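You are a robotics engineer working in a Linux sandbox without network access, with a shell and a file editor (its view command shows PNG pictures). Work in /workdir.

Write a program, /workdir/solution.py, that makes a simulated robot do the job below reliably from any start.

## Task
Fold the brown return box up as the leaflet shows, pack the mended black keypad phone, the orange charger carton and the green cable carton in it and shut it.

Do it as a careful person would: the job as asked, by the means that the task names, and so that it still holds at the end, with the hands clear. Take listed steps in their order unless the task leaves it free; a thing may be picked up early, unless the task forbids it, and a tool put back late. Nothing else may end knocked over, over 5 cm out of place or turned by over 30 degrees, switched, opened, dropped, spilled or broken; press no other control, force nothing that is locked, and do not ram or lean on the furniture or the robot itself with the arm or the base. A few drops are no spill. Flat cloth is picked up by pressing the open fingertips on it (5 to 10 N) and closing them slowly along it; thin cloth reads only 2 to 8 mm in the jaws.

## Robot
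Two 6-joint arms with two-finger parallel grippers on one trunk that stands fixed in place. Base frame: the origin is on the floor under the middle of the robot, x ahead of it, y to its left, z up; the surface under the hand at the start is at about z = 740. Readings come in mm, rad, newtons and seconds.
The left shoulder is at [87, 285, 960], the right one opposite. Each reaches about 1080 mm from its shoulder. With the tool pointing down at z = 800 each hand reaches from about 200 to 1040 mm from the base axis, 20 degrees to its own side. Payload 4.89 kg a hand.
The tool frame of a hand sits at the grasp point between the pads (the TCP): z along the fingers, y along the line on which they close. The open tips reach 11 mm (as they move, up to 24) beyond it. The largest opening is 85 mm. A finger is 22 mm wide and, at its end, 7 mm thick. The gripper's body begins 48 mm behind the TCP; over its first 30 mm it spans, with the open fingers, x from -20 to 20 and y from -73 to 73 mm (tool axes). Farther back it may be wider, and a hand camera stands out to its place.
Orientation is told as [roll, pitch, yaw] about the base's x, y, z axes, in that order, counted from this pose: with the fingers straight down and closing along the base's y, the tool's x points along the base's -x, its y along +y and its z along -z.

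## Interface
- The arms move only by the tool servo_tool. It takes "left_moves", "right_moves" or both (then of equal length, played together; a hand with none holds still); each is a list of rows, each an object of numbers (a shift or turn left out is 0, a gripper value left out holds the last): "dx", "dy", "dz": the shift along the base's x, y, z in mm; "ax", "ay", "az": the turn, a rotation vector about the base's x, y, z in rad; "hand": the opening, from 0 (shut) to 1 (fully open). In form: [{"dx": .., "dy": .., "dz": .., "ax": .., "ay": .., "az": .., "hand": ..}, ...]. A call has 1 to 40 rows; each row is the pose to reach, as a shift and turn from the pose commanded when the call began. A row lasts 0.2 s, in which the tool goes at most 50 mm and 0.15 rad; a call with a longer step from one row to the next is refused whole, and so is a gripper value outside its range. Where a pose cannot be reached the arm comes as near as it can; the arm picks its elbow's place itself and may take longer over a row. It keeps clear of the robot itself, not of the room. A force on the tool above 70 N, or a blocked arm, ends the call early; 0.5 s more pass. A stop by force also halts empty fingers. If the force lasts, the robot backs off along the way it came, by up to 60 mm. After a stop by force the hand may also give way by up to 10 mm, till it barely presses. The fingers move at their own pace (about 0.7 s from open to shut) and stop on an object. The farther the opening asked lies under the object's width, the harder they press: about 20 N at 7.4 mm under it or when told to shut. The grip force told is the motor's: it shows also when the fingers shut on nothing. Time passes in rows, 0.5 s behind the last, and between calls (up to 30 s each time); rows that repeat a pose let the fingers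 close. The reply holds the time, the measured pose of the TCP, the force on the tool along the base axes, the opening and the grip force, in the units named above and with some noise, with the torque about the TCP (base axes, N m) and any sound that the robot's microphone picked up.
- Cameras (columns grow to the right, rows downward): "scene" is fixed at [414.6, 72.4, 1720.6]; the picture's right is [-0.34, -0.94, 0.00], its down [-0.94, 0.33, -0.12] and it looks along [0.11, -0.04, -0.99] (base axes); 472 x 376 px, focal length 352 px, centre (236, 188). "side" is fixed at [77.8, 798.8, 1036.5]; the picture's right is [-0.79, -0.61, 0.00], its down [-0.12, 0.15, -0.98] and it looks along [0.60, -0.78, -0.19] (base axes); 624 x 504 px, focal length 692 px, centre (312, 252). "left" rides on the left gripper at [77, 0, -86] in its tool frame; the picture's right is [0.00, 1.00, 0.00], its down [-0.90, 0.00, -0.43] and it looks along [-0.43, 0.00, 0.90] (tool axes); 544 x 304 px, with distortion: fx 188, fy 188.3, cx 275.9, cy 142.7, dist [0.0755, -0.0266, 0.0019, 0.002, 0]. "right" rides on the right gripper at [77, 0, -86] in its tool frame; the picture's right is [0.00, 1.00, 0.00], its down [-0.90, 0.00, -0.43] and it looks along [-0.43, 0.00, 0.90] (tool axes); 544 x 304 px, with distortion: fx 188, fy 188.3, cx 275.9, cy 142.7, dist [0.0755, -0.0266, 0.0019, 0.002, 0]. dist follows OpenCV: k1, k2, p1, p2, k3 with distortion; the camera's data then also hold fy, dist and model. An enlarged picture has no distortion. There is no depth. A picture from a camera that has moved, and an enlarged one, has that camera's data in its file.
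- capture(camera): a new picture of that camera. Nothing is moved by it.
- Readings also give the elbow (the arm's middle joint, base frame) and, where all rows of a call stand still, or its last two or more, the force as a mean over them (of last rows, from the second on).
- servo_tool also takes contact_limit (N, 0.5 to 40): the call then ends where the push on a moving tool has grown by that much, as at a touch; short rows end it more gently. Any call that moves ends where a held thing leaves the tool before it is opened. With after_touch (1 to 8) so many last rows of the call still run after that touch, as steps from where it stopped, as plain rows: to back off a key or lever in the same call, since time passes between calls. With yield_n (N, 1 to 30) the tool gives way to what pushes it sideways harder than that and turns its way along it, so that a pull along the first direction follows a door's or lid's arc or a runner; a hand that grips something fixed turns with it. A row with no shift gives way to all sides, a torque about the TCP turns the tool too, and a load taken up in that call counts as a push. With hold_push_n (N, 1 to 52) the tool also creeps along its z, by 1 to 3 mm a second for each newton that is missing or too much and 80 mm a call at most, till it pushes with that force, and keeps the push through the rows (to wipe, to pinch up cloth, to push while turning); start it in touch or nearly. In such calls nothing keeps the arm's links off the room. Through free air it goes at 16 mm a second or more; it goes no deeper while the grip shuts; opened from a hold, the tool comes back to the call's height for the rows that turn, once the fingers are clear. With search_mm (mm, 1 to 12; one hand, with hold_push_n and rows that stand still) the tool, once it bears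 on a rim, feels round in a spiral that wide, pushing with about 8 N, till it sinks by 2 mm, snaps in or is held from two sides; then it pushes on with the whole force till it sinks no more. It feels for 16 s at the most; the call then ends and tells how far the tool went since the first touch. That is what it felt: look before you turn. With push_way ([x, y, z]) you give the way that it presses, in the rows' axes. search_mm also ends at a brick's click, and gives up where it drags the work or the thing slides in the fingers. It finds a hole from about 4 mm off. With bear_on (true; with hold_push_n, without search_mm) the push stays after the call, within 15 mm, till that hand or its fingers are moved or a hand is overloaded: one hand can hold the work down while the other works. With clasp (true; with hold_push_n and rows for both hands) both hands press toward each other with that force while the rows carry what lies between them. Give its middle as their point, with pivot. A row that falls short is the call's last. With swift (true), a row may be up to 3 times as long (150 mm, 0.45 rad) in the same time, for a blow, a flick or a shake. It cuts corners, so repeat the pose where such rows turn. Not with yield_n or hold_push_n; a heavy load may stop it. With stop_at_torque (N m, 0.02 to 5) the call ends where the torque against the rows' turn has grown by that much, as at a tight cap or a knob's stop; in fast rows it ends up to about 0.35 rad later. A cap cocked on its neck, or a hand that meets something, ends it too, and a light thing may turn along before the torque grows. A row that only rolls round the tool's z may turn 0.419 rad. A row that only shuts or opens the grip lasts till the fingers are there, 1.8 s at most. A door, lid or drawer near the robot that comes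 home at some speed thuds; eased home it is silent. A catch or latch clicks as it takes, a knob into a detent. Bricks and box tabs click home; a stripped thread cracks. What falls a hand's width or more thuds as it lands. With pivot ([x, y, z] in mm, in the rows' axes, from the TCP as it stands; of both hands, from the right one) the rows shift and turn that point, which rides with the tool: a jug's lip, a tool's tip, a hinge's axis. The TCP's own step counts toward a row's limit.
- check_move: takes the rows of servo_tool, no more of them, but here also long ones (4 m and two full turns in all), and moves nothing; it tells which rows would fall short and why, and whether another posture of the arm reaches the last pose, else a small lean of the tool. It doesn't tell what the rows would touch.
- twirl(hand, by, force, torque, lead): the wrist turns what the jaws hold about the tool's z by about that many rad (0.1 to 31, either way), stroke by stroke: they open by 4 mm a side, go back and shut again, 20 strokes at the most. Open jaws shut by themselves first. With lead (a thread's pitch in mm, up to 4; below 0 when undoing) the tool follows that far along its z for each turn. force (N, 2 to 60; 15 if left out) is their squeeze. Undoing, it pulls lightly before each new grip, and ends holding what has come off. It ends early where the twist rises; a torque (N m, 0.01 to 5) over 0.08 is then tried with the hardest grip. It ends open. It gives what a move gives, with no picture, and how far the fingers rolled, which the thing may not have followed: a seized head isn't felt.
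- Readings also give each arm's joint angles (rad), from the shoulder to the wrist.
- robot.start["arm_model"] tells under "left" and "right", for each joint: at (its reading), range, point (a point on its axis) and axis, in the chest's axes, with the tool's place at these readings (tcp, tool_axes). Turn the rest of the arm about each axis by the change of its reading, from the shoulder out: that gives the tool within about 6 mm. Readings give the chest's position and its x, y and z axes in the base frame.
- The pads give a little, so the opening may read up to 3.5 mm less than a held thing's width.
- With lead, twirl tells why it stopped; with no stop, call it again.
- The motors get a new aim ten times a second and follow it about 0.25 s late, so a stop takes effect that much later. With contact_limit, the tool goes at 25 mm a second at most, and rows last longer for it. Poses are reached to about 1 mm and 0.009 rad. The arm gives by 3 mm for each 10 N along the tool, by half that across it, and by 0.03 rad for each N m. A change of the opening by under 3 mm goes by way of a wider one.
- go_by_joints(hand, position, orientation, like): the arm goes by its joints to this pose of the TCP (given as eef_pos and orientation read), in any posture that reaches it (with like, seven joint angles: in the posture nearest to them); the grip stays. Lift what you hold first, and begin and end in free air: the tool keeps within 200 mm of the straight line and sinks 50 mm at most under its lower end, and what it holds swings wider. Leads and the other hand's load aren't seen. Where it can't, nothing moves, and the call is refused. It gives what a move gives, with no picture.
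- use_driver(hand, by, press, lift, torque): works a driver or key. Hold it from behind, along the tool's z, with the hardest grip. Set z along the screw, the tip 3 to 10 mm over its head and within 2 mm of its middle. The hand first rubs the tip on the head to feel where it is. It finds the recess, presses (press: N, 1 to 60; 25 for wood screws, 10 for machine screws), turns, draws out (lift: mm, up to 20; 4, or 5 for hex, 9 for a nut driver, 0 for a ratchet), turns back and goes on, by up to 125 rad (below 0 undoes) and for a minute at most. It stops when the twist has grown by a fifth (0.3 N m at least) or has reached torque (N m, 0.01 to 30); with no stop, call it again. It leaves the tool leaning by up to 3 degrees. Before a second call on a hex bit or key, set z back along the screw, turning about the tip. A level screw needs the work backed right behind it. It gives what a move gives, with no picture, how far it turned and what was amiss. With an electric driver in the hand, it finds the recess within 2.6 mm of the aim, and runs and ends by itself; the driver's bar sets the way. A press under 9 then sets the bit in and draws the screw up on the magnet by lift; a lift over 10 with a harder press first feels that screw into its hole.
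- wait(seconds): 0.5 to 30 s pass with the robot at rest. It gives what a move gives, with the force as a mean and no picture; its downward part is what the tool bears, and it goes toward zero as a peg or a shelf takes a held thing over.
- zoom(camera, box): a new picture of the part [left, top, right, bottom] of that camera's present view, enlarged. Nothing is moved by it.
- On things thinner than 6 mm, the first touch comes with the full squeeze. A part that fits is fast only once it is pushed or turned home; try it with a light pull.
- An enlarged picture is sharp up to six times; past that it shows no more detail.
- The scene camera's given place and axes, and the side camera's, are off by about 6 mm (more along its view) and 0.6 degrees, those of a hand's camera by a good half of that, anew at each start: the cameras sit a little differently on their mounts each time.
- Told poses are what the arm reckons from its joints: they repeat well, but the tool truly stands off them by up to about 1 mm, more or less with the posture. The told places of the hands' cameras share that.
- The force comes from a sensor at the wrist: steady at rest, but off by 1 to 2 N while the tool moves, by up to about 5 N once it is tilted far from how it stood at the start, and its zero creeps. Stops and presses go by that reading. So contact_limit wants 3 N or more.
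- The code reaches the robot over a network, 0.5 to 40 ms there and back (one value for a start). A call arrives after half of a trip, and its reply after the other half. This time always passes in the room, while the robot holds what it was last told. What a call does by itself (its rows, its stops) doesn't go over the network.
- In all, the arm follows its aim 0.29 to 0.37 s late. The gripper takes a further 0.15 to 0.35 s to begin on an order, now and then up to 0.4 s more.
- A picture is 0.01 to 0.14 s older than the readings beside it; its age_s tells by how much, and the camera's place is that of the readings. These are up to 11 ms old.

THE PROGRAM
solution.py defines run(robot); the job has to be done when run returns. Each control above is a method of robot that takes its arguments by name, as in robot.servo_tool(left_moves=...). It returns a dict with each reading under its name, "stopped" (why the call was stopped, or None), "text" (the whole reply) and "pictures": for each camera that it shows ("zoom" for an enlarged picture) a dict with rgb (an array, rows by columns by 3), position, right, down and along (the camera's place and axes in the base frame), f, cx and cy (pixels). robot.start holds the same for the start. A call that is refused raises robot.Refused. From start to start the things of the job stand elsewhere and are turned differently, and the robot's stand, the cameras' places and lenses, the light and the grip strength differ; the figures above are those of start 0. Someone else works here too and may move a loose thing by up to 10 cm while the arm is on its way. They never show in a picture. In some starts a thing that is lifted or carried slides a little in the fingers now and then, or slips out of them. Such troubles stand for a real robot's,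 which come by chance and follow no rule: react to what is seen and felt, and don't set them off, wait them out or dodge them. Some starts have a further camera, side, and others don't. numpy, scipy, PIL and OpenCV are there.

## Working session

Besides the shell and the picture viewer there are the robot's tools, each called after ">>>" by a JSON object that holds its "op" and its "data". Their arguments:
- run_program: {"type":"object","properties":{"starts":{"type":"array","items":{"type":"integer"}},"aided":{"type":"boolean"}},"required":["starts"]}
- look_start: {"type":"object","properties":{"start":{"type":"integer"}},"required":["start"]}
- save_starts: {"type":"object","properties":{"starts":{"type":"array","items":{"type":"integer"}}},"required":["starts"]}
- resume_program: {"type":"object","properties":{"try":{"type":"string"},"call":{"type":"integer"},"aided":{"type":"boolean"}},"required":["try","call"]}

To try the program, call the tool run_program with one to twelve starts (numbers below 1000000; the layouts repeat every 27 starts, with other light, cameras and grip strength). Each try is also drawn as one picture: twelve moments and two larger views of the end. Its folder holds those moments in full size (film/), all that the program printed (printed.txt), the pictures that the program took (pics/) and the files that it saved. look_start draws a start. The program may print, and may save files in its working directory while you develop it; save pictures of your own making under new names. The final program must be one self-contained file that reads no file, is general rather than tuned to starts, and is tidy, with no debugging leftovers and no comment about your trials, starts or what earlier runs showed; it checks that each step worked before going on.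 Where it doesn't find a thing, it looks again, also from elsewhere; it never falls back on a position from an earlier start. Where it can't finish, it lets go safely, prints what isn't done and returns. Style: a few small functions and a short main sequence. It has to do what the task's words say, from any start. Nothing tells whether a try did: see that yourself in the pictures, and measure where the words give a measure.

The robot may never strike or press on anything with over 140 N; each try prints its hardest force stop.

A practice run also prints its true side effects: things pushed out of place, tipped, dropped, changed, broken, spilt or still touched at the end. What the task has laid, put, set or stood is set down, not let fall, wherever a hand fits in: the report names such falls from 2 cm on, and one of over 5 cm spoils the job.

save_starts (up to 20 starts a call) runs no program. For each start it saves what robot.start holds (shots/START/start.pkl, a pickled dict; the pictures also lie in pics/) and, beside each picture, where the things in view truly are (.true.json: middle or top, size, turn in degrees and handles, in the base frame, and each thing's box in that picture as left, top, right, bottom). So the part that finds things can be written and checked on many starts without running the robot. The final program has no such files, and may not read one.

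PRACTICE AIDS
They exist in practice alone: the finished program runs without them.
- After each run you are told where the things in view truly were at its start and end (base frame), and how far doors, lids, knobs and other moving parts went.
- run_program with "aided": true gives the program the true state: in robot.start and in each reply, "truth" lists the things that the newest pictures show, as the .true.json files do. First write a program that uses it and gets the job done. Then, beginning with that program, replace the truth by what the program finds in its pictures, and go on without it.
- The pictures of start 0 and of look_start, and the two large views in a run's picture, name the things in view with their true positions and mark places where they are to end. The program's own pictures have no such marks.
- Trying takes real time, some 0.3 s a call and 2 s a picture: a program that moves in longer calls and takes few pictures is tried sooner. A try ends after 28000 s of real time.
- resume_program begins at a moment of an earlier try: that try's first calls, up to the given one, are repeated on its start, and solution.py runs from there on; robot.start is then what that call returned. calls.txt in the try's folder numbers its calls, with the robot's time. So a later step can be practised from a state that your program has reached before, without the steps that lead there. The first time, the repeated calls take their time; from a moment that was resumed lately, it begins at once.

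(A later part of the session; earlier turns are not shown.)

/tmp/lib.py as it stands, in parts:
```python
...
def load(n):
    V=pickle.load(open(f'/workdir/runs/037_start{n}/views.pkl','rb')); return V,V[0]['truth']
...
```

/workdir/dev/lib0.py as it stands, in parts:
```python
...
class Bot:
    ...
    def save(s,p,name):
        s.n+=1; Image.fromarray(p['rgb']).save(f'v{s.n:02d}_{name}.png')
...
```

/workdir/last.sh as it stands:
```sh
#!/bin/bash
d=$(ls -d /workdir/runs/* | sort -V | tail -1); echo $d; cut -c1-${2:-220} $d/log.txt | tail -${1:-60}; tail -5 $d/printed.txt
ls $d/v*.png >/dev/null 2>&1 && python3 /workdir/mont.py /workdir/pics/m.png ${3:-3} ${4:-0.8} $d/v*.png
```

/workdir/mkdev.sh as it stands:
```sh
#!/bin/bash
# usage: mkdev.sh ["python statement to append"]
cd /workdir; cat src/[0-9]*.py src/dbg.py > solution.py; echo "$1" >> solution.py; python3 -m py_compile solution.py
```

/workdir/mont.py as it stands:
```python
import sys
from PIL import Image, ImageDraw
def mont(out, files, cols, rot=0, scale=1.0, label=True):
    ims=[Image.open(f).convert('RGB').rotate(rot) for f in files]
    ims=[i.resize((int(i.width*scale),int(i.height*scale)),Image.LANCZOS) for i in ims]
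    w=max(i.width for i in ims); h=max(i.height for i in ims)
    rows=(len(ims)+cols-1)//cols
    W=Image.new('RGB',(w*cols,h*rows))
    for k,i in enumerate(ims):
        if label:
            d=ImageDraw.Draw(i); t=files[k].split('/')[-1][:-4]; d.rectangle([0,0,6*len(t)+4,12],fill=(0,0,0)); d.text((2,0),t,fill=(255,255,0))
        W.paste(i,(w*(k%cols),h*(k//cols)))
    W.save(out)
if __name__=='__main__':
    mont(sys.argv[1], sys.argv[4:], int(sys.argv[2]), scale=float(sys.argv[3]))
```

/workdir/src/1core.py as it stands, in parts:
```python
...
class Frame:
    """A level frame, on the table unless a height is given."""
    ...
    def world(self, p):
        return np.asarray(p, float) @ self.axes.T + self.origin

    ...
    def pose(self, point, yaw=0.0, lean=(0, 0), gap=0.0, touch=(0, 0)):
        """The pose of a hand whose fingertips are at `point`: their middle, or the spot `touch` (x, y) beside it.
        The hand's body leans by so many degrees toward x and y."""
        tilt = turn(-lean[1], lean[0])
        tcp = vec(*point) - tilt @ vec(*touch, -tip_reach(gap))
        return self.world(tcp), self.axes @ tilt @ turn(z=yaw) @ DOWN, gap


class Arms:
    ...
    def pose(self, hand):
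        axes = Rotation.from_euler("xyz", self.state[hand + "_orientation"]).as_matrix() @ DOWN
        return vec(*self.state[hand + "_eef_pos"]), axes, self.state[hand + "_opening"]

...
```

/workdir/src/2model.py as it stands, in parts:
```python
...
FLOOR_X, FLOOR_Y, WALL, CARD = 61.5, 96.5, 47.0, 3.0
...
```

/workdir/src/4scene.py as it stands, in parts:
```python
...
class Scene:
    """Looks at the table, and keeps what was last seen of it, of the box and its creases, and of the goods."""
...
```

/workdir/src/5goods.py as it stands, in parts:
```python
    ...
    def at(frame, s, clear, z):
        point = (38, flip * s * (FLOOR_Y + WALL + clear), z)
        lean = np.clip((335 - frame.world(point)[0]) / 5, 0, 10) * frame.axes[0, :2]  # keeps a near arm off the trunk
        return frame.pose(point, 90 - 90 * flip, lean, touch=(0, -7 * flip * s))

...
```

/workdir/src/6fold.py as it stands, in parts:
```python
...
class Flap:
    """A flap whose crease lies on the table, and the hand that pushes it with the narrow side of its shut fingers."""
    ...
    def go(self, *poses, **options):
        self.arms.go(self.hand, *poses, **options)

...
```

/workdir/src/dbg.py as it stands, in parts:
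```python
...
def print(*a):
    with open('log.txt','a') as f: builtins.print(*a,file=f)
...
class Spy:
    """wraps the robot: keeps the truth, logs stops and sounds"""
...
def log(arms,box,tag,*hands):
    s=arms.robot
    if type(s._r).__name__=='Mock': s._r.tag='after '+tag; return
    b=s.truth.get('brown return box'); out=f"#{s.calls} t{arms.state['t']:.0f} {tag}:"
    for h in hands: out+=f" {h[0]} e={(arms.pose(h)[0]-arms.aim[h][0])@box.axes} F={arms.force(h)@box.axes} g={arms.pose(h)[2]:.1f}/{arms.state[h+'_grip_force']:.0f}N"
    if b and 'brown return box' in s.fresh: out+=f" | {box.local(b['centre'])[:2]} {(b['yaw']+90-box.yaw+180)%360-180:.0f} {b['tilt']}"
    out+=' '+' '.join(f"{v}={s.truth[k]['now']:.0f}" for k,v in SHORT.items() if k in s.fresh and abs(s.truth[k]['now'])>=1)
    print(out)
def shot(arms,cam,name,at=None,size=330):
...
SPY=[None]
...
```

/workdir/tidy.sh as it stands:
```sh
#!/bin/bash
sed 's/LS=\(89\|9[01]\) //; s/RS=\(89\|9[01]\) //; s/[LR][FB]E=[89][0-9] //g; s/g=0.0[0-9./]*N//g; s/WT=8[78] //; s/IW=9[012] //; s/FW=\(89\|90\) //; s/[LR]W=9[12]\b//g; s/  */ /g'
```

```bash
cd /workdir && for s in 24 8 9; do echo "## $s"; sed -n '/== 14/,$p' runs/051_start$s/log.txt | cut -c1-230 | ./tidy.sh | sed 's/ e=\[[^]]*\]//g'; done
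```

```text
## 24
== 14 shut the lid call 280 t 457 real 887
#283 t468 lid45: r F=[-2.4 1.1 13.7] l F=[ 1.2 0.9 -0.2] | [0.7 0.1] 0 0 BW=91 LID=44 FL=60 
#285 t470 lid66: r F=[0. 1.6 0.7] l F=[0.2 0.7 0.4] | [-2.3 1.1] 1 0 BW=90 LID=65 FL=60 
#287 t474 backed: r F=[0.1 2.1 1.8] l F=[-0.6 -0.3 -0.5] | [-2.3 1.1] 1 0 BW=90 LID=65 FL=67 
#288 t476 flap bent: r F=[-4.1 0.6 2. ] l F=[ 2.5 0.1 -0.5] | [-2.3 1.1] 1 0 BW=86 LID=70 FL=106 
#289 t477 flap in: r F=[-2. 0.8 2.7] l F=[ 1.9 0.5 -0.6] | [-2.3 1.1] 1 0 BW=87 LID=80 FL=102 
#290 t479 out: r F=[0.1 1.6 0.7] l F=[-0.4 0.7 -0.5] | [-3.3 1.1] 0 0 BW=86 LID=79 FL=93 
#291 t480 up: r F=[-0.1 1.8 1. ] l F=[-0.9 0.2 -0.1] | [-3.3 1.1] 0 0 BW=86 LID=79 FL=93 
#292 t482 let: r F=[-0.7 1.6 0.9] l F=[-0.6 0. -0.4] | [-3.3 1.1] 0 0 BW=86 LID=79 FL=93 
#293 t484 pressed: r F=[0.2 2. 1.9] l F=[-0.9 -0.3 -0.4] | [-3.3 1.1] 0 0 BW=87 LID=94 FL=85 
 fit 0.96 [500.5 84.6] 1.2 err [-0.5 -0.4] 0.2 tilt 0 BW=88(87) FL=56(85) LW=100(91) LID=91(94) RW=96(91)
#301 t501 lid45: r F=[-1.8 1.4 15.4] l F=[-0.7 0.6 -1.2] | [0.5 0.4] -0 0 BW=87 LID=94 FL=85 
#303 t504 lid66: r F=[-0.7 1.5 0.4] l F=[-0.8 0.5 -1.1] | [0.5 0.4] -0 0 BW=87 LID=94 FL=85 
#305 t508 backed: r F=[-0.1 2.4 0.6] l F=[ 0. 0.2 -0.5] | [-1.5 0.4] -0 0 BW=87 LID=94 FL=85 
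#306 t509 flap bent: r F=[0.4 1.7 0.6] l F=[-0.6 0.5 -0.6] | [-1.5 0.4] -1 0 BW=87 LID=94 FL=85 
#307 t511 flap in: r F=[0. 0.9 2.1] l F=[-0.6 0. -0.7] | [-1.5 0.4] -1 0 BW=87 LID=94 FL=85 
#308 t512 out: r F=[0.2 1.6 0. ] l F=[-0.9 -0.4 -0.3] | [-1.5 0.4] -1 0 BW=87 LID=94 FL=85 
#309 t514 up: r F=[0. 1.6 0.4] l F=[-0.9 -0.2 -0.6] | [-1.5 0.4] -1 0 BW=87 LID=94 FL=85 
#310 t515 let: r F=[0. 2.2 0.9] l F=[-1.1 0.2 -1.2] | [-1.5 0.4] -1 0 BW=87 LID=94 FL=86 
#311 t517 pressed: r F=[0. 1.9 0.7] l F=[-0.9 0.4 -0.5] | [-1.5 0.4] -1 0 BW=87 LID=94 FL=86 
 fit 0.96 [498.7 84.9] 0.4 err [-0.3 -0.1] 0.4 tilt 0 BW=88(87) FL=56(86) LW=100(91) LID=92(94) RW=96(91)
#319 t534 lid45: r F=[-2.4 1.1 15.6] l F=[-0.5 0.9 -1.1] | [0.3 0.1] 1 0 BW=87 LID=94 FL=86 
#321 t537 lid66: r F=[0.2 1.1 0.4] l F=[-0.7 0.4 -1.3] | [0.3 0.1] 1 0 BW=87 LID=94 FL=86 
#323 t542 backed: r F=[0.5 1.3 0.6] l F=[-0.4 -0.6 -0.8] | [-1.7 1.1] -0 0 BW=87 LID=94 FL=86 
#324 t543 flap bent: r F=[-0.6 1.4 0.7] l F=[-1.1 -0.1 -0.5] | [-1.7 1.1] -0 0 BW=87 LID=94 FL=86 
#325 t545 flap in: r F=[1.2 1.7 2.7] l F=[-1.1 0.3 -0.6] | [-1.7 1.1] -0 0 BW=87 LID=94 FL=86 
#326 t546 out: r F=[0.3 1.9 0.6] l F=[-1.2 0.2 -0.5] | [-1.7 1.1] -0 0 BW=87 LID=94 FL=86 
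#327 t548 up: r F=[-0.3 1.7 0.5] l F=[-0.6 0.2 -0.4] | [-1.7 1.1] -0 0 BW=87 LID=94 FL=86 
#328 t549 let: r F=[-0.3 1.3 0.5] l F=[-0.7 0.2 -0.3] | [-1.7 1.1] -1 0 BW=87 LID=94 FL=86 
#329 t551 pressed: r F=[-0.2 1.8 0.7] l F=[-0.2 0.1 -0.4] | [-1.7 1.1] -1 0 BW=87 LID=94 FL=86 
 fit 0.96 [496.3 85.3] -0.7 err [-0.7 -0.7] 0.3 tilt 0 BW=88(87) FL=56(86) LW=100(91) LID=92(94) RW=96(91)
not done: I couldn't shut the lid
end: calls 334 t 557.4 real 1058
## 8
== 14 shut the lid call 277 t 450 real 834
#280 t461 lid45: r F=[-0. -1.1 13.1] l F=[1.7 0.6 0.8] | [ 0.8 -0.6] 0 0 WT=89 BW=90 LID=45 FL=60 
#282 t463 lid66: r F=[ 0.7 -0. -0.4] l F=[0.6 0.5 2.1] | [-2.2 0.5] 0 0 WT=89 BW=90 LID=65 FL=60 
#284 t467 backed: r F=[-0.1 0.6 0.7] l F=[0.7 1. 0.9] | [-2.2 0.5] 0 0 WT=89 BW=90 LID=65 FL=68 
#285 t469 flap bent: r F=[-3.1 0.1 2.1] l F=[3.7 0.3 0.8] | [-2.2 0.5] 0 0 WT=89 BW=87 LID=69 FL=106 
#286 t470 flap in: r F=[-2.5 -0.4 2.4] l F=[2.4 1. 0.5] | [-2.2 0.5] 0 0 WT=89 BW=88 LID=79 FL=102 
#287 t472 out: r F=[ 1.1 0.4 -0.1] l F=[0.8 0.5 1.7] | [-12.1 3.6] -3 0 WT=89 BW=70 LID=46 FL=67 
#288 t473 up: r F=[ 0.8 0.1 -0.2] l F=[1.5 0.8 1.4] | [-13.1 3.6] -4 0 WT=89 BW=69 LID=46 FL=67 
#289 t474 let: r F=[ 0.2 0.4 -0.2] l F=[1.5 0.2 2.4] | [-13.1 3.6] -4 0 WT=89 BW=69 LID=47 FL=67 
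#290 t476 pressed: r F=[ 0.7 0.1 -0.3] l F=[1.6 0.1 2.4] | [-13.1 3.6] -4 0 WT=89 BW=68 LID=46 FL=71 
 fit 0.75 [463.3 39.8] -2.9 err [-1.7 0.7] -0.9 tilt 0 BW=14(52) FL=-2(60) LW=101(91) LID=86(41) RW=94(91)
 fit 0.97 [463.8 40.1] -2.5 err [-1.3 1. ] -0.5 tilt 0 BW=52(52) FL=45(60) LW=101(91) LID=39(41) RW=101(91)
#298 t496 lid45: r F=[-0.6 -1. 13.5] l F=[0.4 0.5 0.9] | [ 1.2 -0. ] 0 0 WT=89 BW=79 LID=60 FL=60 
#300 t499 lid66: r F=[0.3 0.1 0.4] l F=[0.6 0.2 1.7] | [ 1.2 -0. ] 0 0 WT=89 BW=86 LID=71 FL=60 LW=90 RW=90
#302 t503 backed: r F=[0.1 0.2 1. ] l F=[1.6 1.3 0.8] | [-3.7 -1.2] -1 0 WT=89 BW=85 LID=65 FL=76 RW=90
#303 t504 flap bent: r F=[-1.2 0.4 1.5] l F=[2.6 0.7 0.2] | [-3.8 -0.2] -1 0 WT=89 BW=83 LID=66 FL=107 RW=90
#304 t505 flap in: r F=[-0.8 0.4 1.3] l F=[0.7 1.7 0.9] | [-3.8 -0.2] -1 0 WT=89 BW=85 LID=74 FL=104 RW=90
#305 t507 out: r F=[ 1. 0. -0.5] l F=[0.9 0.9 1.3] | [-12.9 2.4] -3 0 WT=89 BW=69 LID=46 FL=69 RW=90
#306 t508 up: r F=[ 0.8 0.4 -0.4] l F=[1.4 1. 2.2] | [-12.9 2.4] -3 0 WT=89 BW=69 LID=46 FL=69 RW=90
#307 t509 let: r F=[0.4 0.5 0.2] l F=[1.5 0.7 2.1] | [-13.9 2.3] -3 0 WT=89 BW=69 LID=46 FL=69 RW=90
#308 t512 pressed: r F=[1.3 0.4 0.1] l F=[1.7 0.9 2.1] | [-13.9 2.3] -4 0 WT=89 BW=68 LID=46 FL=70 RW=90
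 fit 0.81 [432.9 44.1] -3.9 err [-16.2 -0. ] 0.1 tilt 0 BW=21(52) FL=19(60) LW=101(90) LID=69(41) RW=100(89)
#316 t529 lid45: r F=[ 1. 0.5 -0.6] l F=[1. 0.6 2.1] | [16.2 -1. ] 1 0 WT=89 BW=80 LID=62 FL=60 LW=89 RW=89
#318 t531 lid66: r F=[ 0.6 0.3 -0.4] l F=[0.8 1.8 2.2] | [16.2 -1. ] 1 0 WT=89 BW=85 LID=74 FL=60 LW=89 RW=89
#320 t535 backed: r F=[ 0.7 0. -0.1] l F=[2.3 0.7 4.4] | [-24. -13.7] -3 0 WT=89 BW=54 LID=56 FL=64 RW=89
#321 t537 flap bent: r F=[-0. 0.1 0.2] l F=[ 1.9 -0.2 3.7] | [-24.1 -12.7] -3 0 WT=89 BW=54 LID=56 FL=64 RW=89
#322 t538 flap in: r F=[0.4 0.3 0.2] l F=[1.6 0.2 4.2] | [-24.1 -12.7] -3 0 WT=89 BW=54 LID=56 FL=64 RW=89
#323 t540 out: r F=[ 0.6 -0.1 0.1] l F=[0.2 0.9 1.1] | [-30. -13.1] -5 0 WT=89 BW=52 LID=57 FL=68 RW=89
#324 t541 up: r F=[ 0.6 0.3 -0.3] l F=[0.4 2. 1.7] | [-30. -13.1] -5 0 WT=89 BW=52 LID=57 FL=68 RW=89
#325 t542 let: r F=[ 0.5 -0.2 0.4] l F=[-0.1 0.5 2.4] | [-30. -13.1] -5 0 WT=89 BW=52 LID=57 FL=68 RW=89
#326 t544 pressed: r F=[0.4 0.5 0.2] l F=[-0.4 -0.5 1.9] | [-30. -13.1] -5 0 WT=89 BW=52 LID=57 FL=68 RW=89
 fit 0.41 [443.2 23.4] -9.2 err [66.4 16.2] -24.2 tilt 0 BW=8(50) FL=89(60) LW=99(89) LID=88(41) RW=101(79)
 fit 0.50 [437.4 25.8] -2.4 err [62. 10.5] -17.4 tilt 0 BW=44(50) FL=45(60) LW=102(89) LID=47(41) RW=100(79)
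 fit 0.35 [580.2 320.7] 6.1 err [236.4 279. ] -8.9 tilt 0 BW=90(50) FL=90(60) LW=101(89) LID=90(41) RW=100(79)
 fit 0.34 [578.6 320.6] 7.0 err [239.1 275.4] -8.0 tilt 0 BW=90(50) FL=90(60) LW=101(89) LID=90(41) RW=100(79)
 fit 0.35 [581.1 320.7] 5.7 err [235.3 280.5] -9.3 tilt 0 BW=90(50) FL=90(60) LW=101(89) LID=90(41) RW=100(79)
 fit 0.37 [576.7 320.6] 8.1 err [242.5 270.9] -6.9 tilt 0 BW=90(50) FL=90(60) LW=101(89) LID=90(41) RW=100(79)
 fit 0.18 [649.8 259.4] -1.0 err [270.6 246.1] -16.0 tilt 0 BW=89(50) FL=90(60) LW=101(89) LID=90(41) RW=100(79)
 fit 0.66 [416.4 29.1] 15.4 err [42.8 -0.3] 0.4 tilt 0 BW=26(50) FL=15(60) LW=100(89) LID=86(41) RW=100(79)
 fit 0.95 [375.6 18.2] 15.6 err [0.7 0. ] 0.6 tilt 0 BW=50(50) FL=59(60) LW=96(89) LID=41(41) RW=82(79)
not done: I couldn't shut the lid
end: calls 335 t 560.0 real 1028
## 9
== 14 shut the lid call 255 t 426 real 837
#258 t437 lid45: r F=[-2.5 -0.3 14.8] l F=[ 3. 1. -0.1] | [-0.5 -0.5] -0 0 BW=90 LID=44 FL=59 RW=93
#260 t440 lid66: r F=[-0.5 0.3 -0.1] l F=[2.4 1.6 0.4] | [-4.5 -0.5] 1 0 BW=90 LID=64 FL=59 RW=93
#262 t444 backed: r F=[-1.4 0.6 1.3] l F=[ 1.5 1.4 -0.7] | [-3.5 -0.5] 1 0 BW=90 LID=67 FL=66 RW=93
#263 t445 flap bent: r F=[-5.5 0.1 2. ] l F=[ 5.6 0.9 -1. ] | [-3.5 -0.5] 1 0 BW=85 LID=74 FL=104 RW=93
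#264 t447 flap in: r F=[-4. -0.6 2.7] l F=[ 4.8 1.3 -1. ] | [-3.5 -0.5] 1 0 BW=86 LID=82 FL=101 
#265 t449 out: r F=[-0.5 0.3 0.2] l F=[ 1.4 0.5 -1.1] | [-4.5 -0.5] 1 0 BW=86 LID=82 FL=93 
#266 t450 up: r F=[-1.3 0.1 0.1] l F=[ 1.8 0.8 -0.6] | [-4.5 -0.5] 1 0 BW=86 LID=82 FL=93 
#267 t451 let: r F=[-0.3 0.7 0.7] l F=[ 1.7 0.7 -0.6] | [-4.5 -0.5] 1 0 BW=86 LID=82 FL=93 
#268 t454 pressed: r F=[-0.7 0.9 1.7] l F=[ 1.4 1. -0.8] | [-4.5 -0.5] 1 0 BW=87 LID=94 FL=86 
 fit 0.96 [374.6 136.3] 1.3 err [0.6 1.2] 0.3 tilt 0 BW=87(87) FL=57(86) LW=98(91) LID=91(94) RW=98(92)
#276 t471 lid45: r F=[-3.1 -0.5 14.1] l F=[ 1.6 0.7 -0.8] | [-0.6 -0.2] -0 0 BW=87 LID=94 FL=86 
#278 t474 lid66: r F=[-0.3 0.5 -0.3] l F=[ 1.6 0.5 -0.7] | [-0.6 -0.2] -0 0 BW=87 LID=94 FL=86 
#280 t478 backed: r F=[-0.7 0.6 -0.1] l F=[ 2.2 0.9 -0.9] | [-1.6 -0.2] -0 0 BW=87 LID=94 FL=86 
#281 t480 flap bent: r F=[-1.1 0.4 -0.3] l F=[ 2.1 1.1 -1.4] | [-1.6 -0.2] -0 0 BW=87 LID=94 FL=86 
#282 t482 flap in: r F=[ 0.2 -0.1 1.9] l F=[ 1.7 1.2 -0.9] | [-1.6 -0.2] -0 0 BW=87 LID=94 FL=86 
#283 t483 out: r F=[-0.7 0.6 -0.5] l F=[ 1.9 1. -0.8] | [-1.6 -0.2] -0 0 BW=87 LID=94 FL=86 
#284 t485 up: r F=[-0.9 0.4 0.1] l F=[ 1.8 1.2 -0.8] | [-1.6 -0.2] -0 0 BW=87 LID=94 FL=86 
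#285 t486 let: r F=[-1.3 -0.2 0.1] l F=[ 1.7 1.2 -0.7] | [-1.6 -0.2] -1 0 BW=87 LID=94 FL=86 
#286 t488 pressed: r F=[-1.1 0.3 1.3] l F=[ 1.4 1. -0.8] | [-1.6 -0.2] -1 0 BW=87 LID=94 FL=86 
 fit 0.96 [373.4 136.8] 0.6 err [0.5 0.8] 0.6 tilt 0 BW=88(87) FL=57(86) LW=98(91) LID=91(94) RW=98(92)
#294 t506 lid45: r F=[-1.9 -0.8 15.7] l F=[ 1.4 1.2 -0.8] | [-0.5 -0.8] 0 0 BW=87 LID=94 FL=86 
#296 t509 lid66: r F=[-0.4 -0.5 -0.1] l F=[ 0.7 0.6 -0.8] | [-0.5 -0.8] 0 0 BW=87 LID=94 FL=86 
#298 t513 backed: r F=[-1.1 0.4 0.7] l F=[ 2.7 1.3 -1.2] | [-1.5 -0.8] -1 0 BW=87 LID=94 FL=86 
#299 t514 flap bent: r F=[-1.1 0. 0.1] l F=[ 2.1 1.3 -1.2] | [-1.5 -0.8] -1 0 BW=87 LID=94 FL=86 
#300 t516 flap in: r F=[0.7 1.1 1.4] l F=[ 2.4 1.1 -1.1] | [-1.5 -0.8] -1 0 BW=87 LID=94 FL=86 
#301 t518 out: r F=[-0.6 0.7 -0.1] l F=[ 1.6 1. -0.9] | [-2.5 -0.8] -1 0 BW=87 LID=94 FL=86 
#302 t519 up: r F=[0. 0.8 0.1] l F=[ 1.7 0.9 -1.4] | [-2.5 -0.8] -1 0 BW=87 LID=94 FL=86 
#303 t520 let: r F=[-0.9 0.3 0.3] l F=[ 1.7 0.8 -1.3] | [-2.5 -0.8] -1 0 BW=87 LID=94 FL=86 
#304 t523 pressed: r F=[-0.8 -0.3 1.2] l F=[ 1.4 0.7 -0.9] | [-2.5 -0.8] -1 0 BW=87 LID=94 FL=86 
 fit 0.96 [371.6 137. ] 0.0 err [0.6 1. ] 0.0 tilt 0 BW=87(87) FL=56(86) LW=98(91) LID=92(94) RW=98(92)
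not done: I couldn't shut the lid
end: calls 309 t 529.0 real 1003
```

View /workdir/runs/051_start19/film.png

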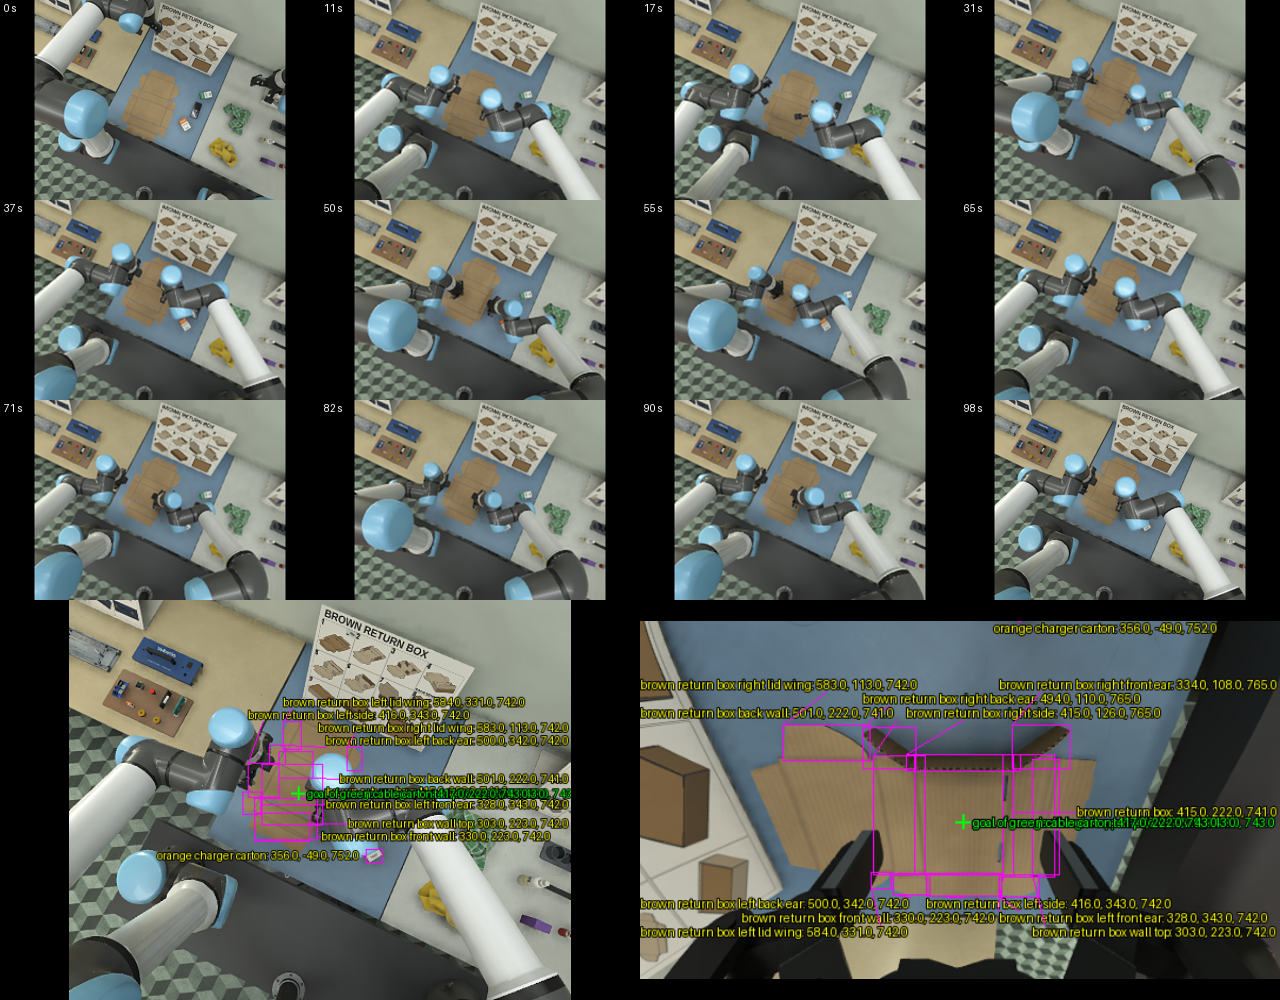

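```bash
cd /workdir && sed -n 48,58p runs/051_start19/calls.txt | cut -c1-400; python3 - <<'E'
import pickle
for s in (19,24,8,9):
    d=pickle.load(open(f'runs/051_start{s}/state0.pkl','rb')); print(s,d['corners'],d['box'])
E
ls runs/051_start19/pics | head -30; ls shots | head -40
```

```text
48 66.1 s capture
49 66.2 s capture
50 68.6 s servo_tool
51 70.6 s servo_tool
52 71.7 s servo_tool
53 73.0 s servo_tool
54 74.3 s servo_tool
55 75.5 s servo_tool
56 76.5 s wait
57 76.6 s capture
58 76.6 s capture
19 (array([ 183., -159.]), array([894., 414.])) (np.float64(413.42346748065785), np.float64(220.2770817163684), np.float64(-0.07668276821679584), np.float64(740.0))
24 (array([ 375., -309.]), array([1017.,  270.])) (np.float64(570.2943847864253), np.float64(87.651620910629), np.float64(-0.23772899643815984), np.float64(740.0))
8 (array([ 375., -357.]), array([1017.,  222.])) (np.float64(517.5211358199093), np.float64(37.53433445457704), np.float64(0.1272250958917383), np.float64(740.0))
9 (array([ 180., -261.]), array([891., 321.])) (np.float64(409.8163590480319), np.float64(136.30137056367357), np.float64(-0.12498475147861213), np.float64(740.0))
000_left.json
000_left.png
000_right.json
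000_right.png
000_scene.json
000_scene.png
000_side.json
000_side.png
003_left.json
003_left.png
004_right.json
004_right.png
008_left.json
008_left.png
009_right.json
009_right.png
013_left.json
013_left.png
014_right.json
014_right.png
017_left.json
017_left.png
018_right.json
018_right.png
022_left.json
022_left.png
023_right.json
023_right.png
036_left.json
036_left.png
0
1
10
11
12
13
14
15
16
17
18
19
2
20
21
22
23
24
25
26
3
4
5
6
7
8
9
```

```bash
cd /workdir && python3 - <<'E'
import json,glob
from PIL import Image
ims=[Image.open(f'runs/051_start19/pics/{n}.png') for n in ('003_left','008_left','047_left','048_left','049_left') if glob.glob(f'runs/051_start19/pics/{n}.png')]
print(sorted(glob.glob('runs/051_start19/pics/*.png'))[-14:])
W=Image.new('RGB',(1088+624,608))
for i,im in enumerate(ims[:4]): W.paste(im,((i%2)*544,(i//2)*304))
W.paste(Image.open('runs/051_start19/pics/000_side.png'),(1088,0))
W.save('pics/m.png')
E
grep -n "#5[0-9]\|#6" runs/051_start19/log.txt; ls runs/051_start19
```

```text
['runs/051_start19/pics/017_left.png', 'runs/051_start19/pics/018_right.png', 'runs/051_start19/pics/022_left.png', 'runs/051_start19/pics/023_right.png', 'runs/051_start19/pics/036_left.png', 'runs/051_start19/pics/037_right.png', 'runs/051_start19/pics/059_left.png', 'runs/051_start19/pics/060_right.png', 'runs/051_start19/pics/070_left.png', 'runs/051_start19/pics/071_right.png', 'runs/051_start19/pics/080_left.png', 'runs/051_start19/pics/081_right.png', 'runs/051_start19/pics/091_left.png', 'runs/051_start19/pics/092_right.png']
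17:#51 t71 hold: r e=[ 0.   0.5 11.7] F=[-5.3 -2.2 24.8] g=0.0/18N | [0.2 0.2] 0 0 LS=1 RS=90 RFE=-37 RBE=-37
21:#60 t81 hold: r e=[ 1.   0.8 11.7] F=[-3.1 -3.6 27.7] g=0.0/18N | [0.7 0.7] 0 0 LS=1 RS=90 RFE=-37 RBE=-37
25:#69 t92 hold: r e=[ 0.3  0.3 11.7] F=[-5.3 -4.7 28.1] g=0.0/18N | [0.1 0.1] 0 0 LS=1 RS=90 RFE=-37 RBE=-37
calls.txt
film
film.png
log.txt
pics
printed.txt
solution.py
state0.pkl
state1.pkl
views.pkl
```

View /workdir/pics/m.png

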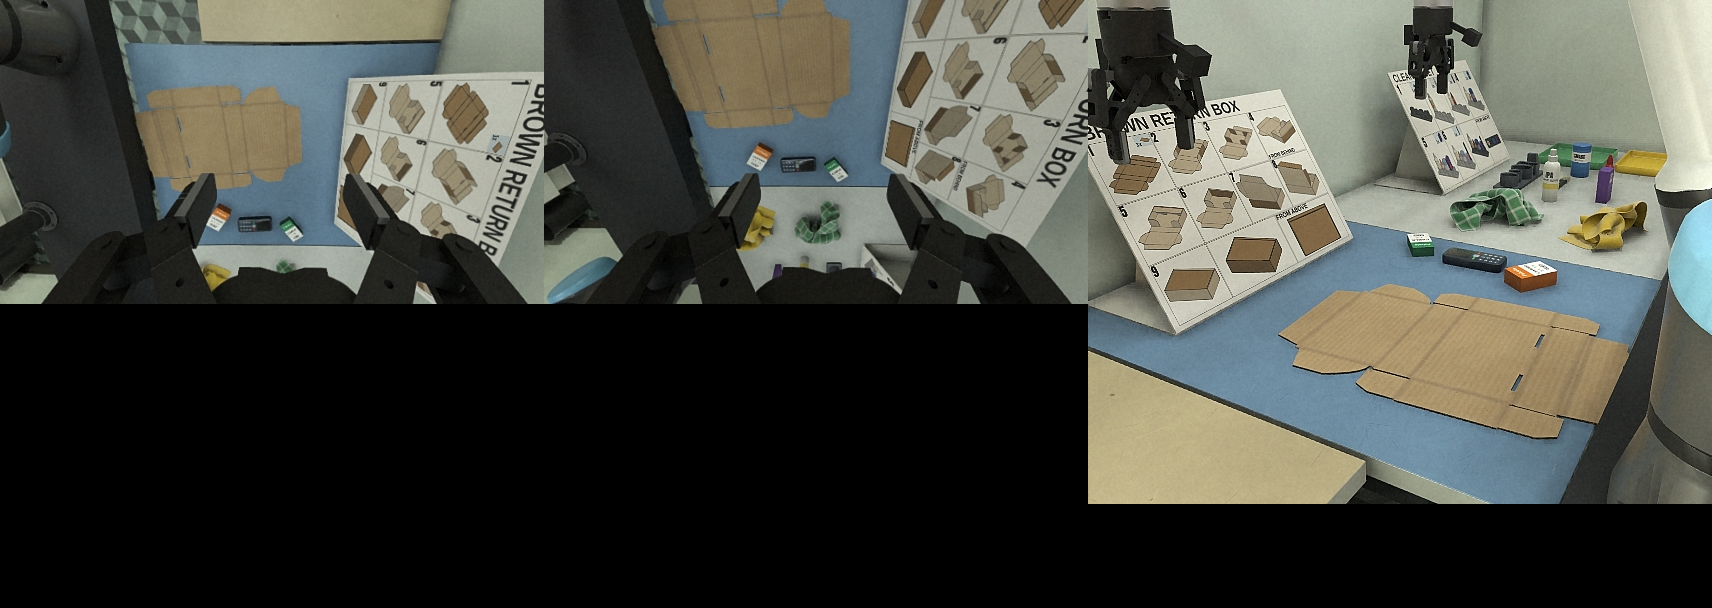

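```bash
cd /workdir && cat > dev/x3.py <<'E'
def run(robot):
    SPY[0]=robot=Spy(robot)
    d=pickle.load(open('/workdir/runs/051_start19/state1.pkl','rb'))
    scene=Scene(robot); scene.box=box=Frame(*d['box']); arms=scene.arms
    f=Flap(scene,'left',(0,FLOOR_Y),(0,1),WALL)
    arms.aim['left']=f.at(WALL+10,6); arms.aim['right']=box.pose((0,-42,-6),90,(0,-20))
    print(robot.start['text'])
    for z in (4,2,1,0,-1,-2,-3,-4):
        try: f.go(f.at(WALL+8,z),speed=20)
        except Missed as e: print(e, arms.state['text']); break
        log(arms,box,f'z{z}','left')
    shot(arms,'side','s',box.world((0,150,30)),300); shot(arms,'left','l')
E
./mkdev.sh "$(cat dev/x3.py)"
```

```text
(no output)
```

>>> {"op": "resume_program", "data": {"try": "051_start19", "call": 52, "aided": true}}

```text
start 19: the program ran to its end; ended at 79 s after 11 calls; force stops 0; side effects: return box is still touched; picture: runs/052_start19/film.png
truly, at the start (base frame, mm): brown return box middle [334.0, 181.0, 741.0], turned -86.0 degrees; mended black keypad phone middle [463.0, -78.0, 748.0], turned -87.0 degrees; brown return box inside top [336.0, 181.0, 743.0], turned -86.0 degrees; orange charger carton middle [356.0, -49.0, 752.0], turned -34.0 degrees; green cable carton middle [575.0, -94.0, 749.0], turned 37.0 degrees; green bench cloth middle [524.0, -326.0, 765.0], its own corners [[444.0, -311.0, 755.0], [441.0, -386.0, 745.0], [488.0, -369.0, 767.0], [549.0, -216.0, 741.0]], 22% lying open; box folding leaflet middle [799.0, 136.0, 873.0], turned -90.0 degrees; brown return box lid flap middle [574.0, 200.0, 741.0], turned to 0.0 degrees (shut 90.0, open 0.0); brown return box left lid wing middle [493.0, 303.0, 741.0], turned to 0.0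 degrees (shut 90.0, open 0.0); brown return box lid middle [499.0, 194.0, 741.0], turned to -0.0 degrees (shut 90.0, open 0.0); small white spray middle [468.0, -505.0, 798.0], turned -90.0 degrees; brown return box left back ear middle [409.0, 307.0, 741.0], turned to 0.0 degrees (shut 90.0, open 0.0); brown return box back wall middle [419.0, 188.0, 741.0], turned to -0.0 degrees (shut 90.0, open 0.0); brown return box right lid wing middle [510.0, 85.0, 741.0], turned to 0.0 degrees (shut 90.0, open 0.0); caddy leaflet middle [782.0, -630.0, 873.0], turned -90.0 degrees; yellow polishing cloth middle [303.0, -322.0, 760.0], its own corners [[377.0, -271.0, 741.0], [360.0, -364.0, 743.0], [238.0, -398.0, 741.0], [324.0, -259.0, 750.0]], 24% lying open
truly, at the end (base frame, mm): brown return box middle [414.0, 221.0, 741.0], turned -90.0 degrees; mended black keypad phone middle [463.0, -78.0, 748.0], turned -87.0 degrees; brown return box inside top [415.0, 221.0, 743.0], turned -90.0 degrees; orange charger carton middle [356.0, -49.0, 752.0], turned -34.0 degrees; green cable carton middle [575.0, -94.0, 749.0], turned 37.0 degrees; brown return box right side middle [413.0, 124.0, 765.0], turned to 89.8 degrees (shut 90.0, open 0.0); brown return box left side middle [414.0, 341.0, 742.0], turned to 1.1 degrees (shut 90.0, open 0.0); brown return box left back ear middle [499.0, 341.0, 742.0], turned to 0.1 degrees (shut 90.0, open 0.0); brown return box left front ear middle [327.0, 341.0, 742.0], turned to -0.0 degrees (shut 90.0, open 0.0); brown return box right back ear middle [493.0, 108.0, 765.0], turned to -37.0 degrees (shut 90.0, open 0.0); brown return box back wall middle [499.0, 221.0, 741.0], turned to 0.1 degrees (shut 90.0, open 0.0); brown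 return box front wall middle [328.0, 221.0, 742.0], turned to 0.0 degrees (shut 90.0, open 0.0); brown return box right front ear middle [332.0, 107.0, 765.0], turned to -37.0 degrees (shut 90.0, open 0.0); brown return box wall top middle [302.0, 221.0, 742.0], turned to 0.0 degrees (shut 90.0, open 0.0); brown return box inner wall middle [275.0, 221.0, 742.0], turned to -0.0 degrees (shut 90.0, open 0.0); brown return box lid middle [579.0, 221.0, 742.0], turned to 0.1 degrees (shut 90.0, open 0.0)
truly, parts that move: brown return box lid flap turns from 90 (shut) to 0 (open) degrees: 0 at the start, 0 to 0 on the way, 0 at the end; brown return box left lid wing turns from 90 (shut) to 0 (open) degrees: 0 at the start, 0 to 0 on the way, -0 at the end; brown return box lid turns from 90 (shut) to 0 (open) degrees: -0 at the start, -0 to 0.4 on the way, 0.1 at the end; brown return box left back ear turns from 90 (shut) to 0 (open) degrees: 0 at the start, 0 to 0.1 on the way, 0.1 at the end; brown return box back wall turns from 90 (shut) to 0 (open) degrees: -0 at the start, -0 to 0.2 on the way, 0.1 at the end; brown return box right lid wing turns from 90 (shut) to 0 (open) degrees: 0 at the start, 0 to 0.1 on the way, 0.1 at the end; brown return box left side turns from 90 (shut) to 0 (open) degrees: 0 at the start, 0 to 1.1 on the way, 1.1 at the end; brown return box right back ear turns from 90 (shut) to 0 (open) degrees: 0 at the start, -71.3 to 0.1 on the way, -37 at the end
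```

```bash
cd /workdir && ./last.sh 40 400 2 1 | ./tidy.sh
```

```text
/workdir/runs/052_start19
t: 71.7
left_eef_pos: [413.1, 384.6, 770.8]
left_orientation: [0.0, -0.002, -1.574]
left_contact_force: [0.3, -1.1, 0.2]
left_wrist_torque: [0.16, 0.04, 0.0]
left_opening: 0.0
left_grip_force: 22.4
left_joint angles: [-0.288, 0.197, 0.0, 2.564, 2.759, 1.569, -1.862]
left_elbow: [142.0, 437.1, 1376.9]
right_eef_pos: [413.8, 171.3, 768.2]
right_orientation: [-0.005, -0.353, 1.571]
right_contact_force: [-3.5, -2.5, 24.9]
right_wrist_torque: [-0.19, 0.13, -0.01]
right_opening: 0.0
right_grip_force: 18.2
right_joint angles: [0.745, 0.698, 0.0, 1.805, 2.752, 1.318, -0.792]
right_elbow: [256.1, -230.0, 1286.0]
left joints allow a turn about the tool's z of: [1.047, -4.887]
chest position: [-0.3, -0.3, 960.0]
chest axes: [[1.0, 0.0, 0.0004], [0.0, 1.0, 0.0003], [-0.0004, -0.0003, 1.0]]
#1 t72 z4: l e=[-0.3 -0.4 0. ] F=[-0.3 -0.7 0.1] | [0.2 0.2] 0 0 LS=1 RFE=-37 RBE=-37
#2 t73 z2: l e=[-0.8 -0.6 0. ] F=[ 0. -0.9 0.1] | [0.2 0.2] 0 0 LS=1 RFE=-37 RBE=-37
#3 t74 z1: l e=[-0.1 -0.3 0.1] F=[ 0.2 -0.2 0.5] | [0.2 0.2] 0 0 LS=1 RFE=-37 RBE=-37
#4 t75 z0: l e=[-0.2 -0.4 0.5] F=[ 0.1 -0.1 0.1] | [0.2 0.2] 0 0 LS=1 RFE=-37 RBE=-37
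#5 t76 z-1: l e=[-0.8 -0.7 1. ] F=[ 0.1 -0.4 -0.3] | [0.2 0.2] 0 0 LS=1 RFE=-37 RBE=-37
#6 t77 z-2: l e=[-0.5 -0.5 2. ] F=[-2.1 -1.2 5.6] | [0.2 0.2] 0 0 LS=1 RFE=-37 RBE=-37
#7 t78 z-3: l e=[-0.5 -0.6 3. ] F=[-1.3 -0.6 7.8] | [0.2 0.2] 0 0 LS=1 RFE=-37 RBE=-37
#8 t78 z-4: l e=[-0.5 -0.6 3.9] F=[-1.8 -0.3 11.2] | [0.2 0.2] 0 0 LS=1 RFE=-37 RBE=-37
```

View /workdir/pics/m.png

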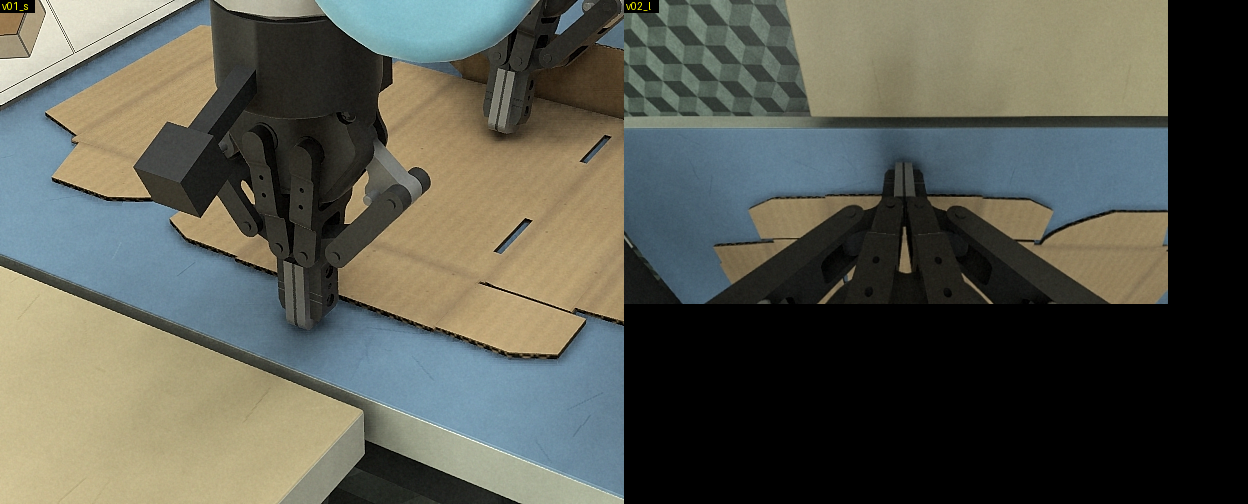

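```bash
cd /workdir && grep -h "fit " runs/051_start{24,8,9}/log.txt | cut -c1-150 | awk '{print $2}' | tr '\n' ' '; echo; sed -n '/== 12/,/== 13/p' runs/051_start24/log.txt | cut -c1-200 | ./tidy.sh; cat dev/probe.py; cat /tmp/f4.py
```

```text
0.98 0.98 0.97 0.97 0.98 0.98 0.97 0.97 0.97 0.97 0.96 0.97 0.95 0.97 0.97 0.94 0.97 0.97 0.96 0.96 0.96 0.99 0.99 0.39 0.39 0.97 0.97 0.98 0.97 0.97 0.97 0.97 0.97 0.97 0.96 0.95 0.96 0.97 0.97 0.97 0.97 0.75 0.97 0.81 0.41 0.50 0.35 0.34 0.35 0.37 0.18 0.66 0.95 0.98 0.98 0.98 0.98 0.98 0.98 0.98 0.98 0.97 0.97 0.97 0.97 0.97 0.97 0.97 0.97 0.97 0.96 0.96 0.96 
== 12 pack the charger carton call 226 t 373 real 783
 charger carton [ 642.9 -194.8] -33 own 0.22 thing 0.88 share 0.59 err [-2.1 0.2] 1
#232 t384 gripped: r e=[-0.4 -0.7 0.3] F=[0.5 0.9 0.2] g=44.0/40N | [-266.3 160.8] 34 0 BW=12 LID=2 FL=60 
 STOP stopped in row 10 (right hand): the held thing left the tool; the commanded pose is now the measured one
trouble: stopped in row 10 (right hand): the held thing left the tool; the commanded pose is now the measured one
 fit 0.94 [504.3 83.7] 0.9 err [-0.7 -0.3] -0.1 tilt 0 BW=13(12) FL=59(60) LW=100(92) RW=95(92)
 charger carton [ 551.3 -123.3] -3 own 0.00 thing 0.57 share 0.67 err [ 3.3 -3.3] 6
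 charger carton [ 545.9 -121.4] -6 own 0.09 thing 0.80 share 0.73 err [-2.1 -1.4] 3
 charger carton [ 545.7 -121.1] -7 own 0.24 thing 0.89 share 0.57 err [-2.3 -1.1] 2
#256 t418 gripped: r e=[-0.4 -1.8 0.3] F=[0.8 0.3 0.4] g=44.0/40N | [-66.2 198.3] 8 0 BW=12 LID=2 
#259 t424 set down: r e=[0. 0. 0.] F=[1.1 0.3 0.7] g=44.0/40N | [-0.3 50.3] 0 0 BW=12 
 fit 0.97 [504.2 83.8] 0.9 err [-0.8 -0.1] -0.1 tilt 0 BW=13(12) FL=59(60) LW=101(92) RW=96(92)
 in box charger carton 0.45
== 13 pack the cable carton call 265 t 431 real 853
import pickle,time,numpy as np,re
from scipy.spatial.transform import Rotation as R
DOWN=np.diag([-1.,1,-1]); np.set_printoptions(precision=0,suppress=True)
def run(robot):
    P0={h:np.array(robot.start[h+'_eef_pos']) for h in('left','right')}; f=open('log.txt','w'); t0=time.time()
    def row(h,pose): return dict(zip(('dx','dy','dz','ax','ay','az'),map(float,[*(pose[0]-P0[h]),*R.from_matrix(pose[1]@DOWN.T).as_rotvec()])))
    for n in LAYOUTS:
        rec=pickle.load(open(f'/workdir/dev/rec{n}.pkl','rb')); i=0; N=40; seen=set()
        while i<len(rec):
            part=rec[i:i+N]
            try: r=robot.check_move(**{h+'_moves':[row(h,p[h]) for _,p in part] for h in P0})
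            except robot.Refused as e:
                if N>5: N=N*2//3; continue
                print(n,i,'refused',e,file=f); i+=N; continue
            t=r['text']
            if i==0 and n==LAYOUTS[0]: print(t,file=f)
            if 'short' in t.replace('no row would fall short','') :
                print(n,i,t[:500].replace('\n',' | '),file=f)
                for k in sorted(set(map(int,re.findall(r'row (\d+)',t))))[:3]: print('      ',k,part[k-1][0],*[(h[0],p[0]) for h,p in part[k-1][1].items()],file=f)
            i+=N; N=40
        print(n,'done',round(time.time()-t0),file=f,flush=True)
exec(open('/tmp/lib.py').read())
run=sys.argv[1]; V=loadv(run); ims=[]
print([d['call'] for d in V if d['hand']=='left'])
for i,d in enumerate(V[:-1]):
    if d['hand']=='left' and d['call'] in map(int,sys.argv[2:]):
        ds=V[i:i+2]; views=[mkview(x) for x in ds]; box=tframe(d['truth']['brown return box']); folds=truefolds(d['truth']); row=[]
        for v,x in zip(views,ds):
            im=draw(v,x,panels(box,folds),col=(255,255,0)); P=v.border('card','table'); g=v.outside(panels(box,folds),P)
            px=cv2.projectPoints(np.c_[P,np.ones(len(P))],np.zeros(3),np.zeros(3),v.lens,v.distortion)[0][:,0]
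            for p,e in zip(px,g):
                if abs(e)<10: im[int(round(p[1])),int(round(p[0]))]=(0,255,0) if abs(e)<2.5 else (255,0,255)
            row.append(im)
        print(d['call'],Borders(views,'card','table',panels(box,folds),60).share(panels(box,folds)),{k:round(a) for k,a in folds.items() if k in('back wall','lid','flap')},{k:round(a) for k,a in d['folds'].items() if k in('back wall','lid','flap','left wing','right wing')})
        ims.append(np.hstack(row))
cv2.imwrite('/workdir/pics/m.png',cv2.resize(np.vstack(ims)[...,::-1],None,fx=1.3,fy=1.3))
```

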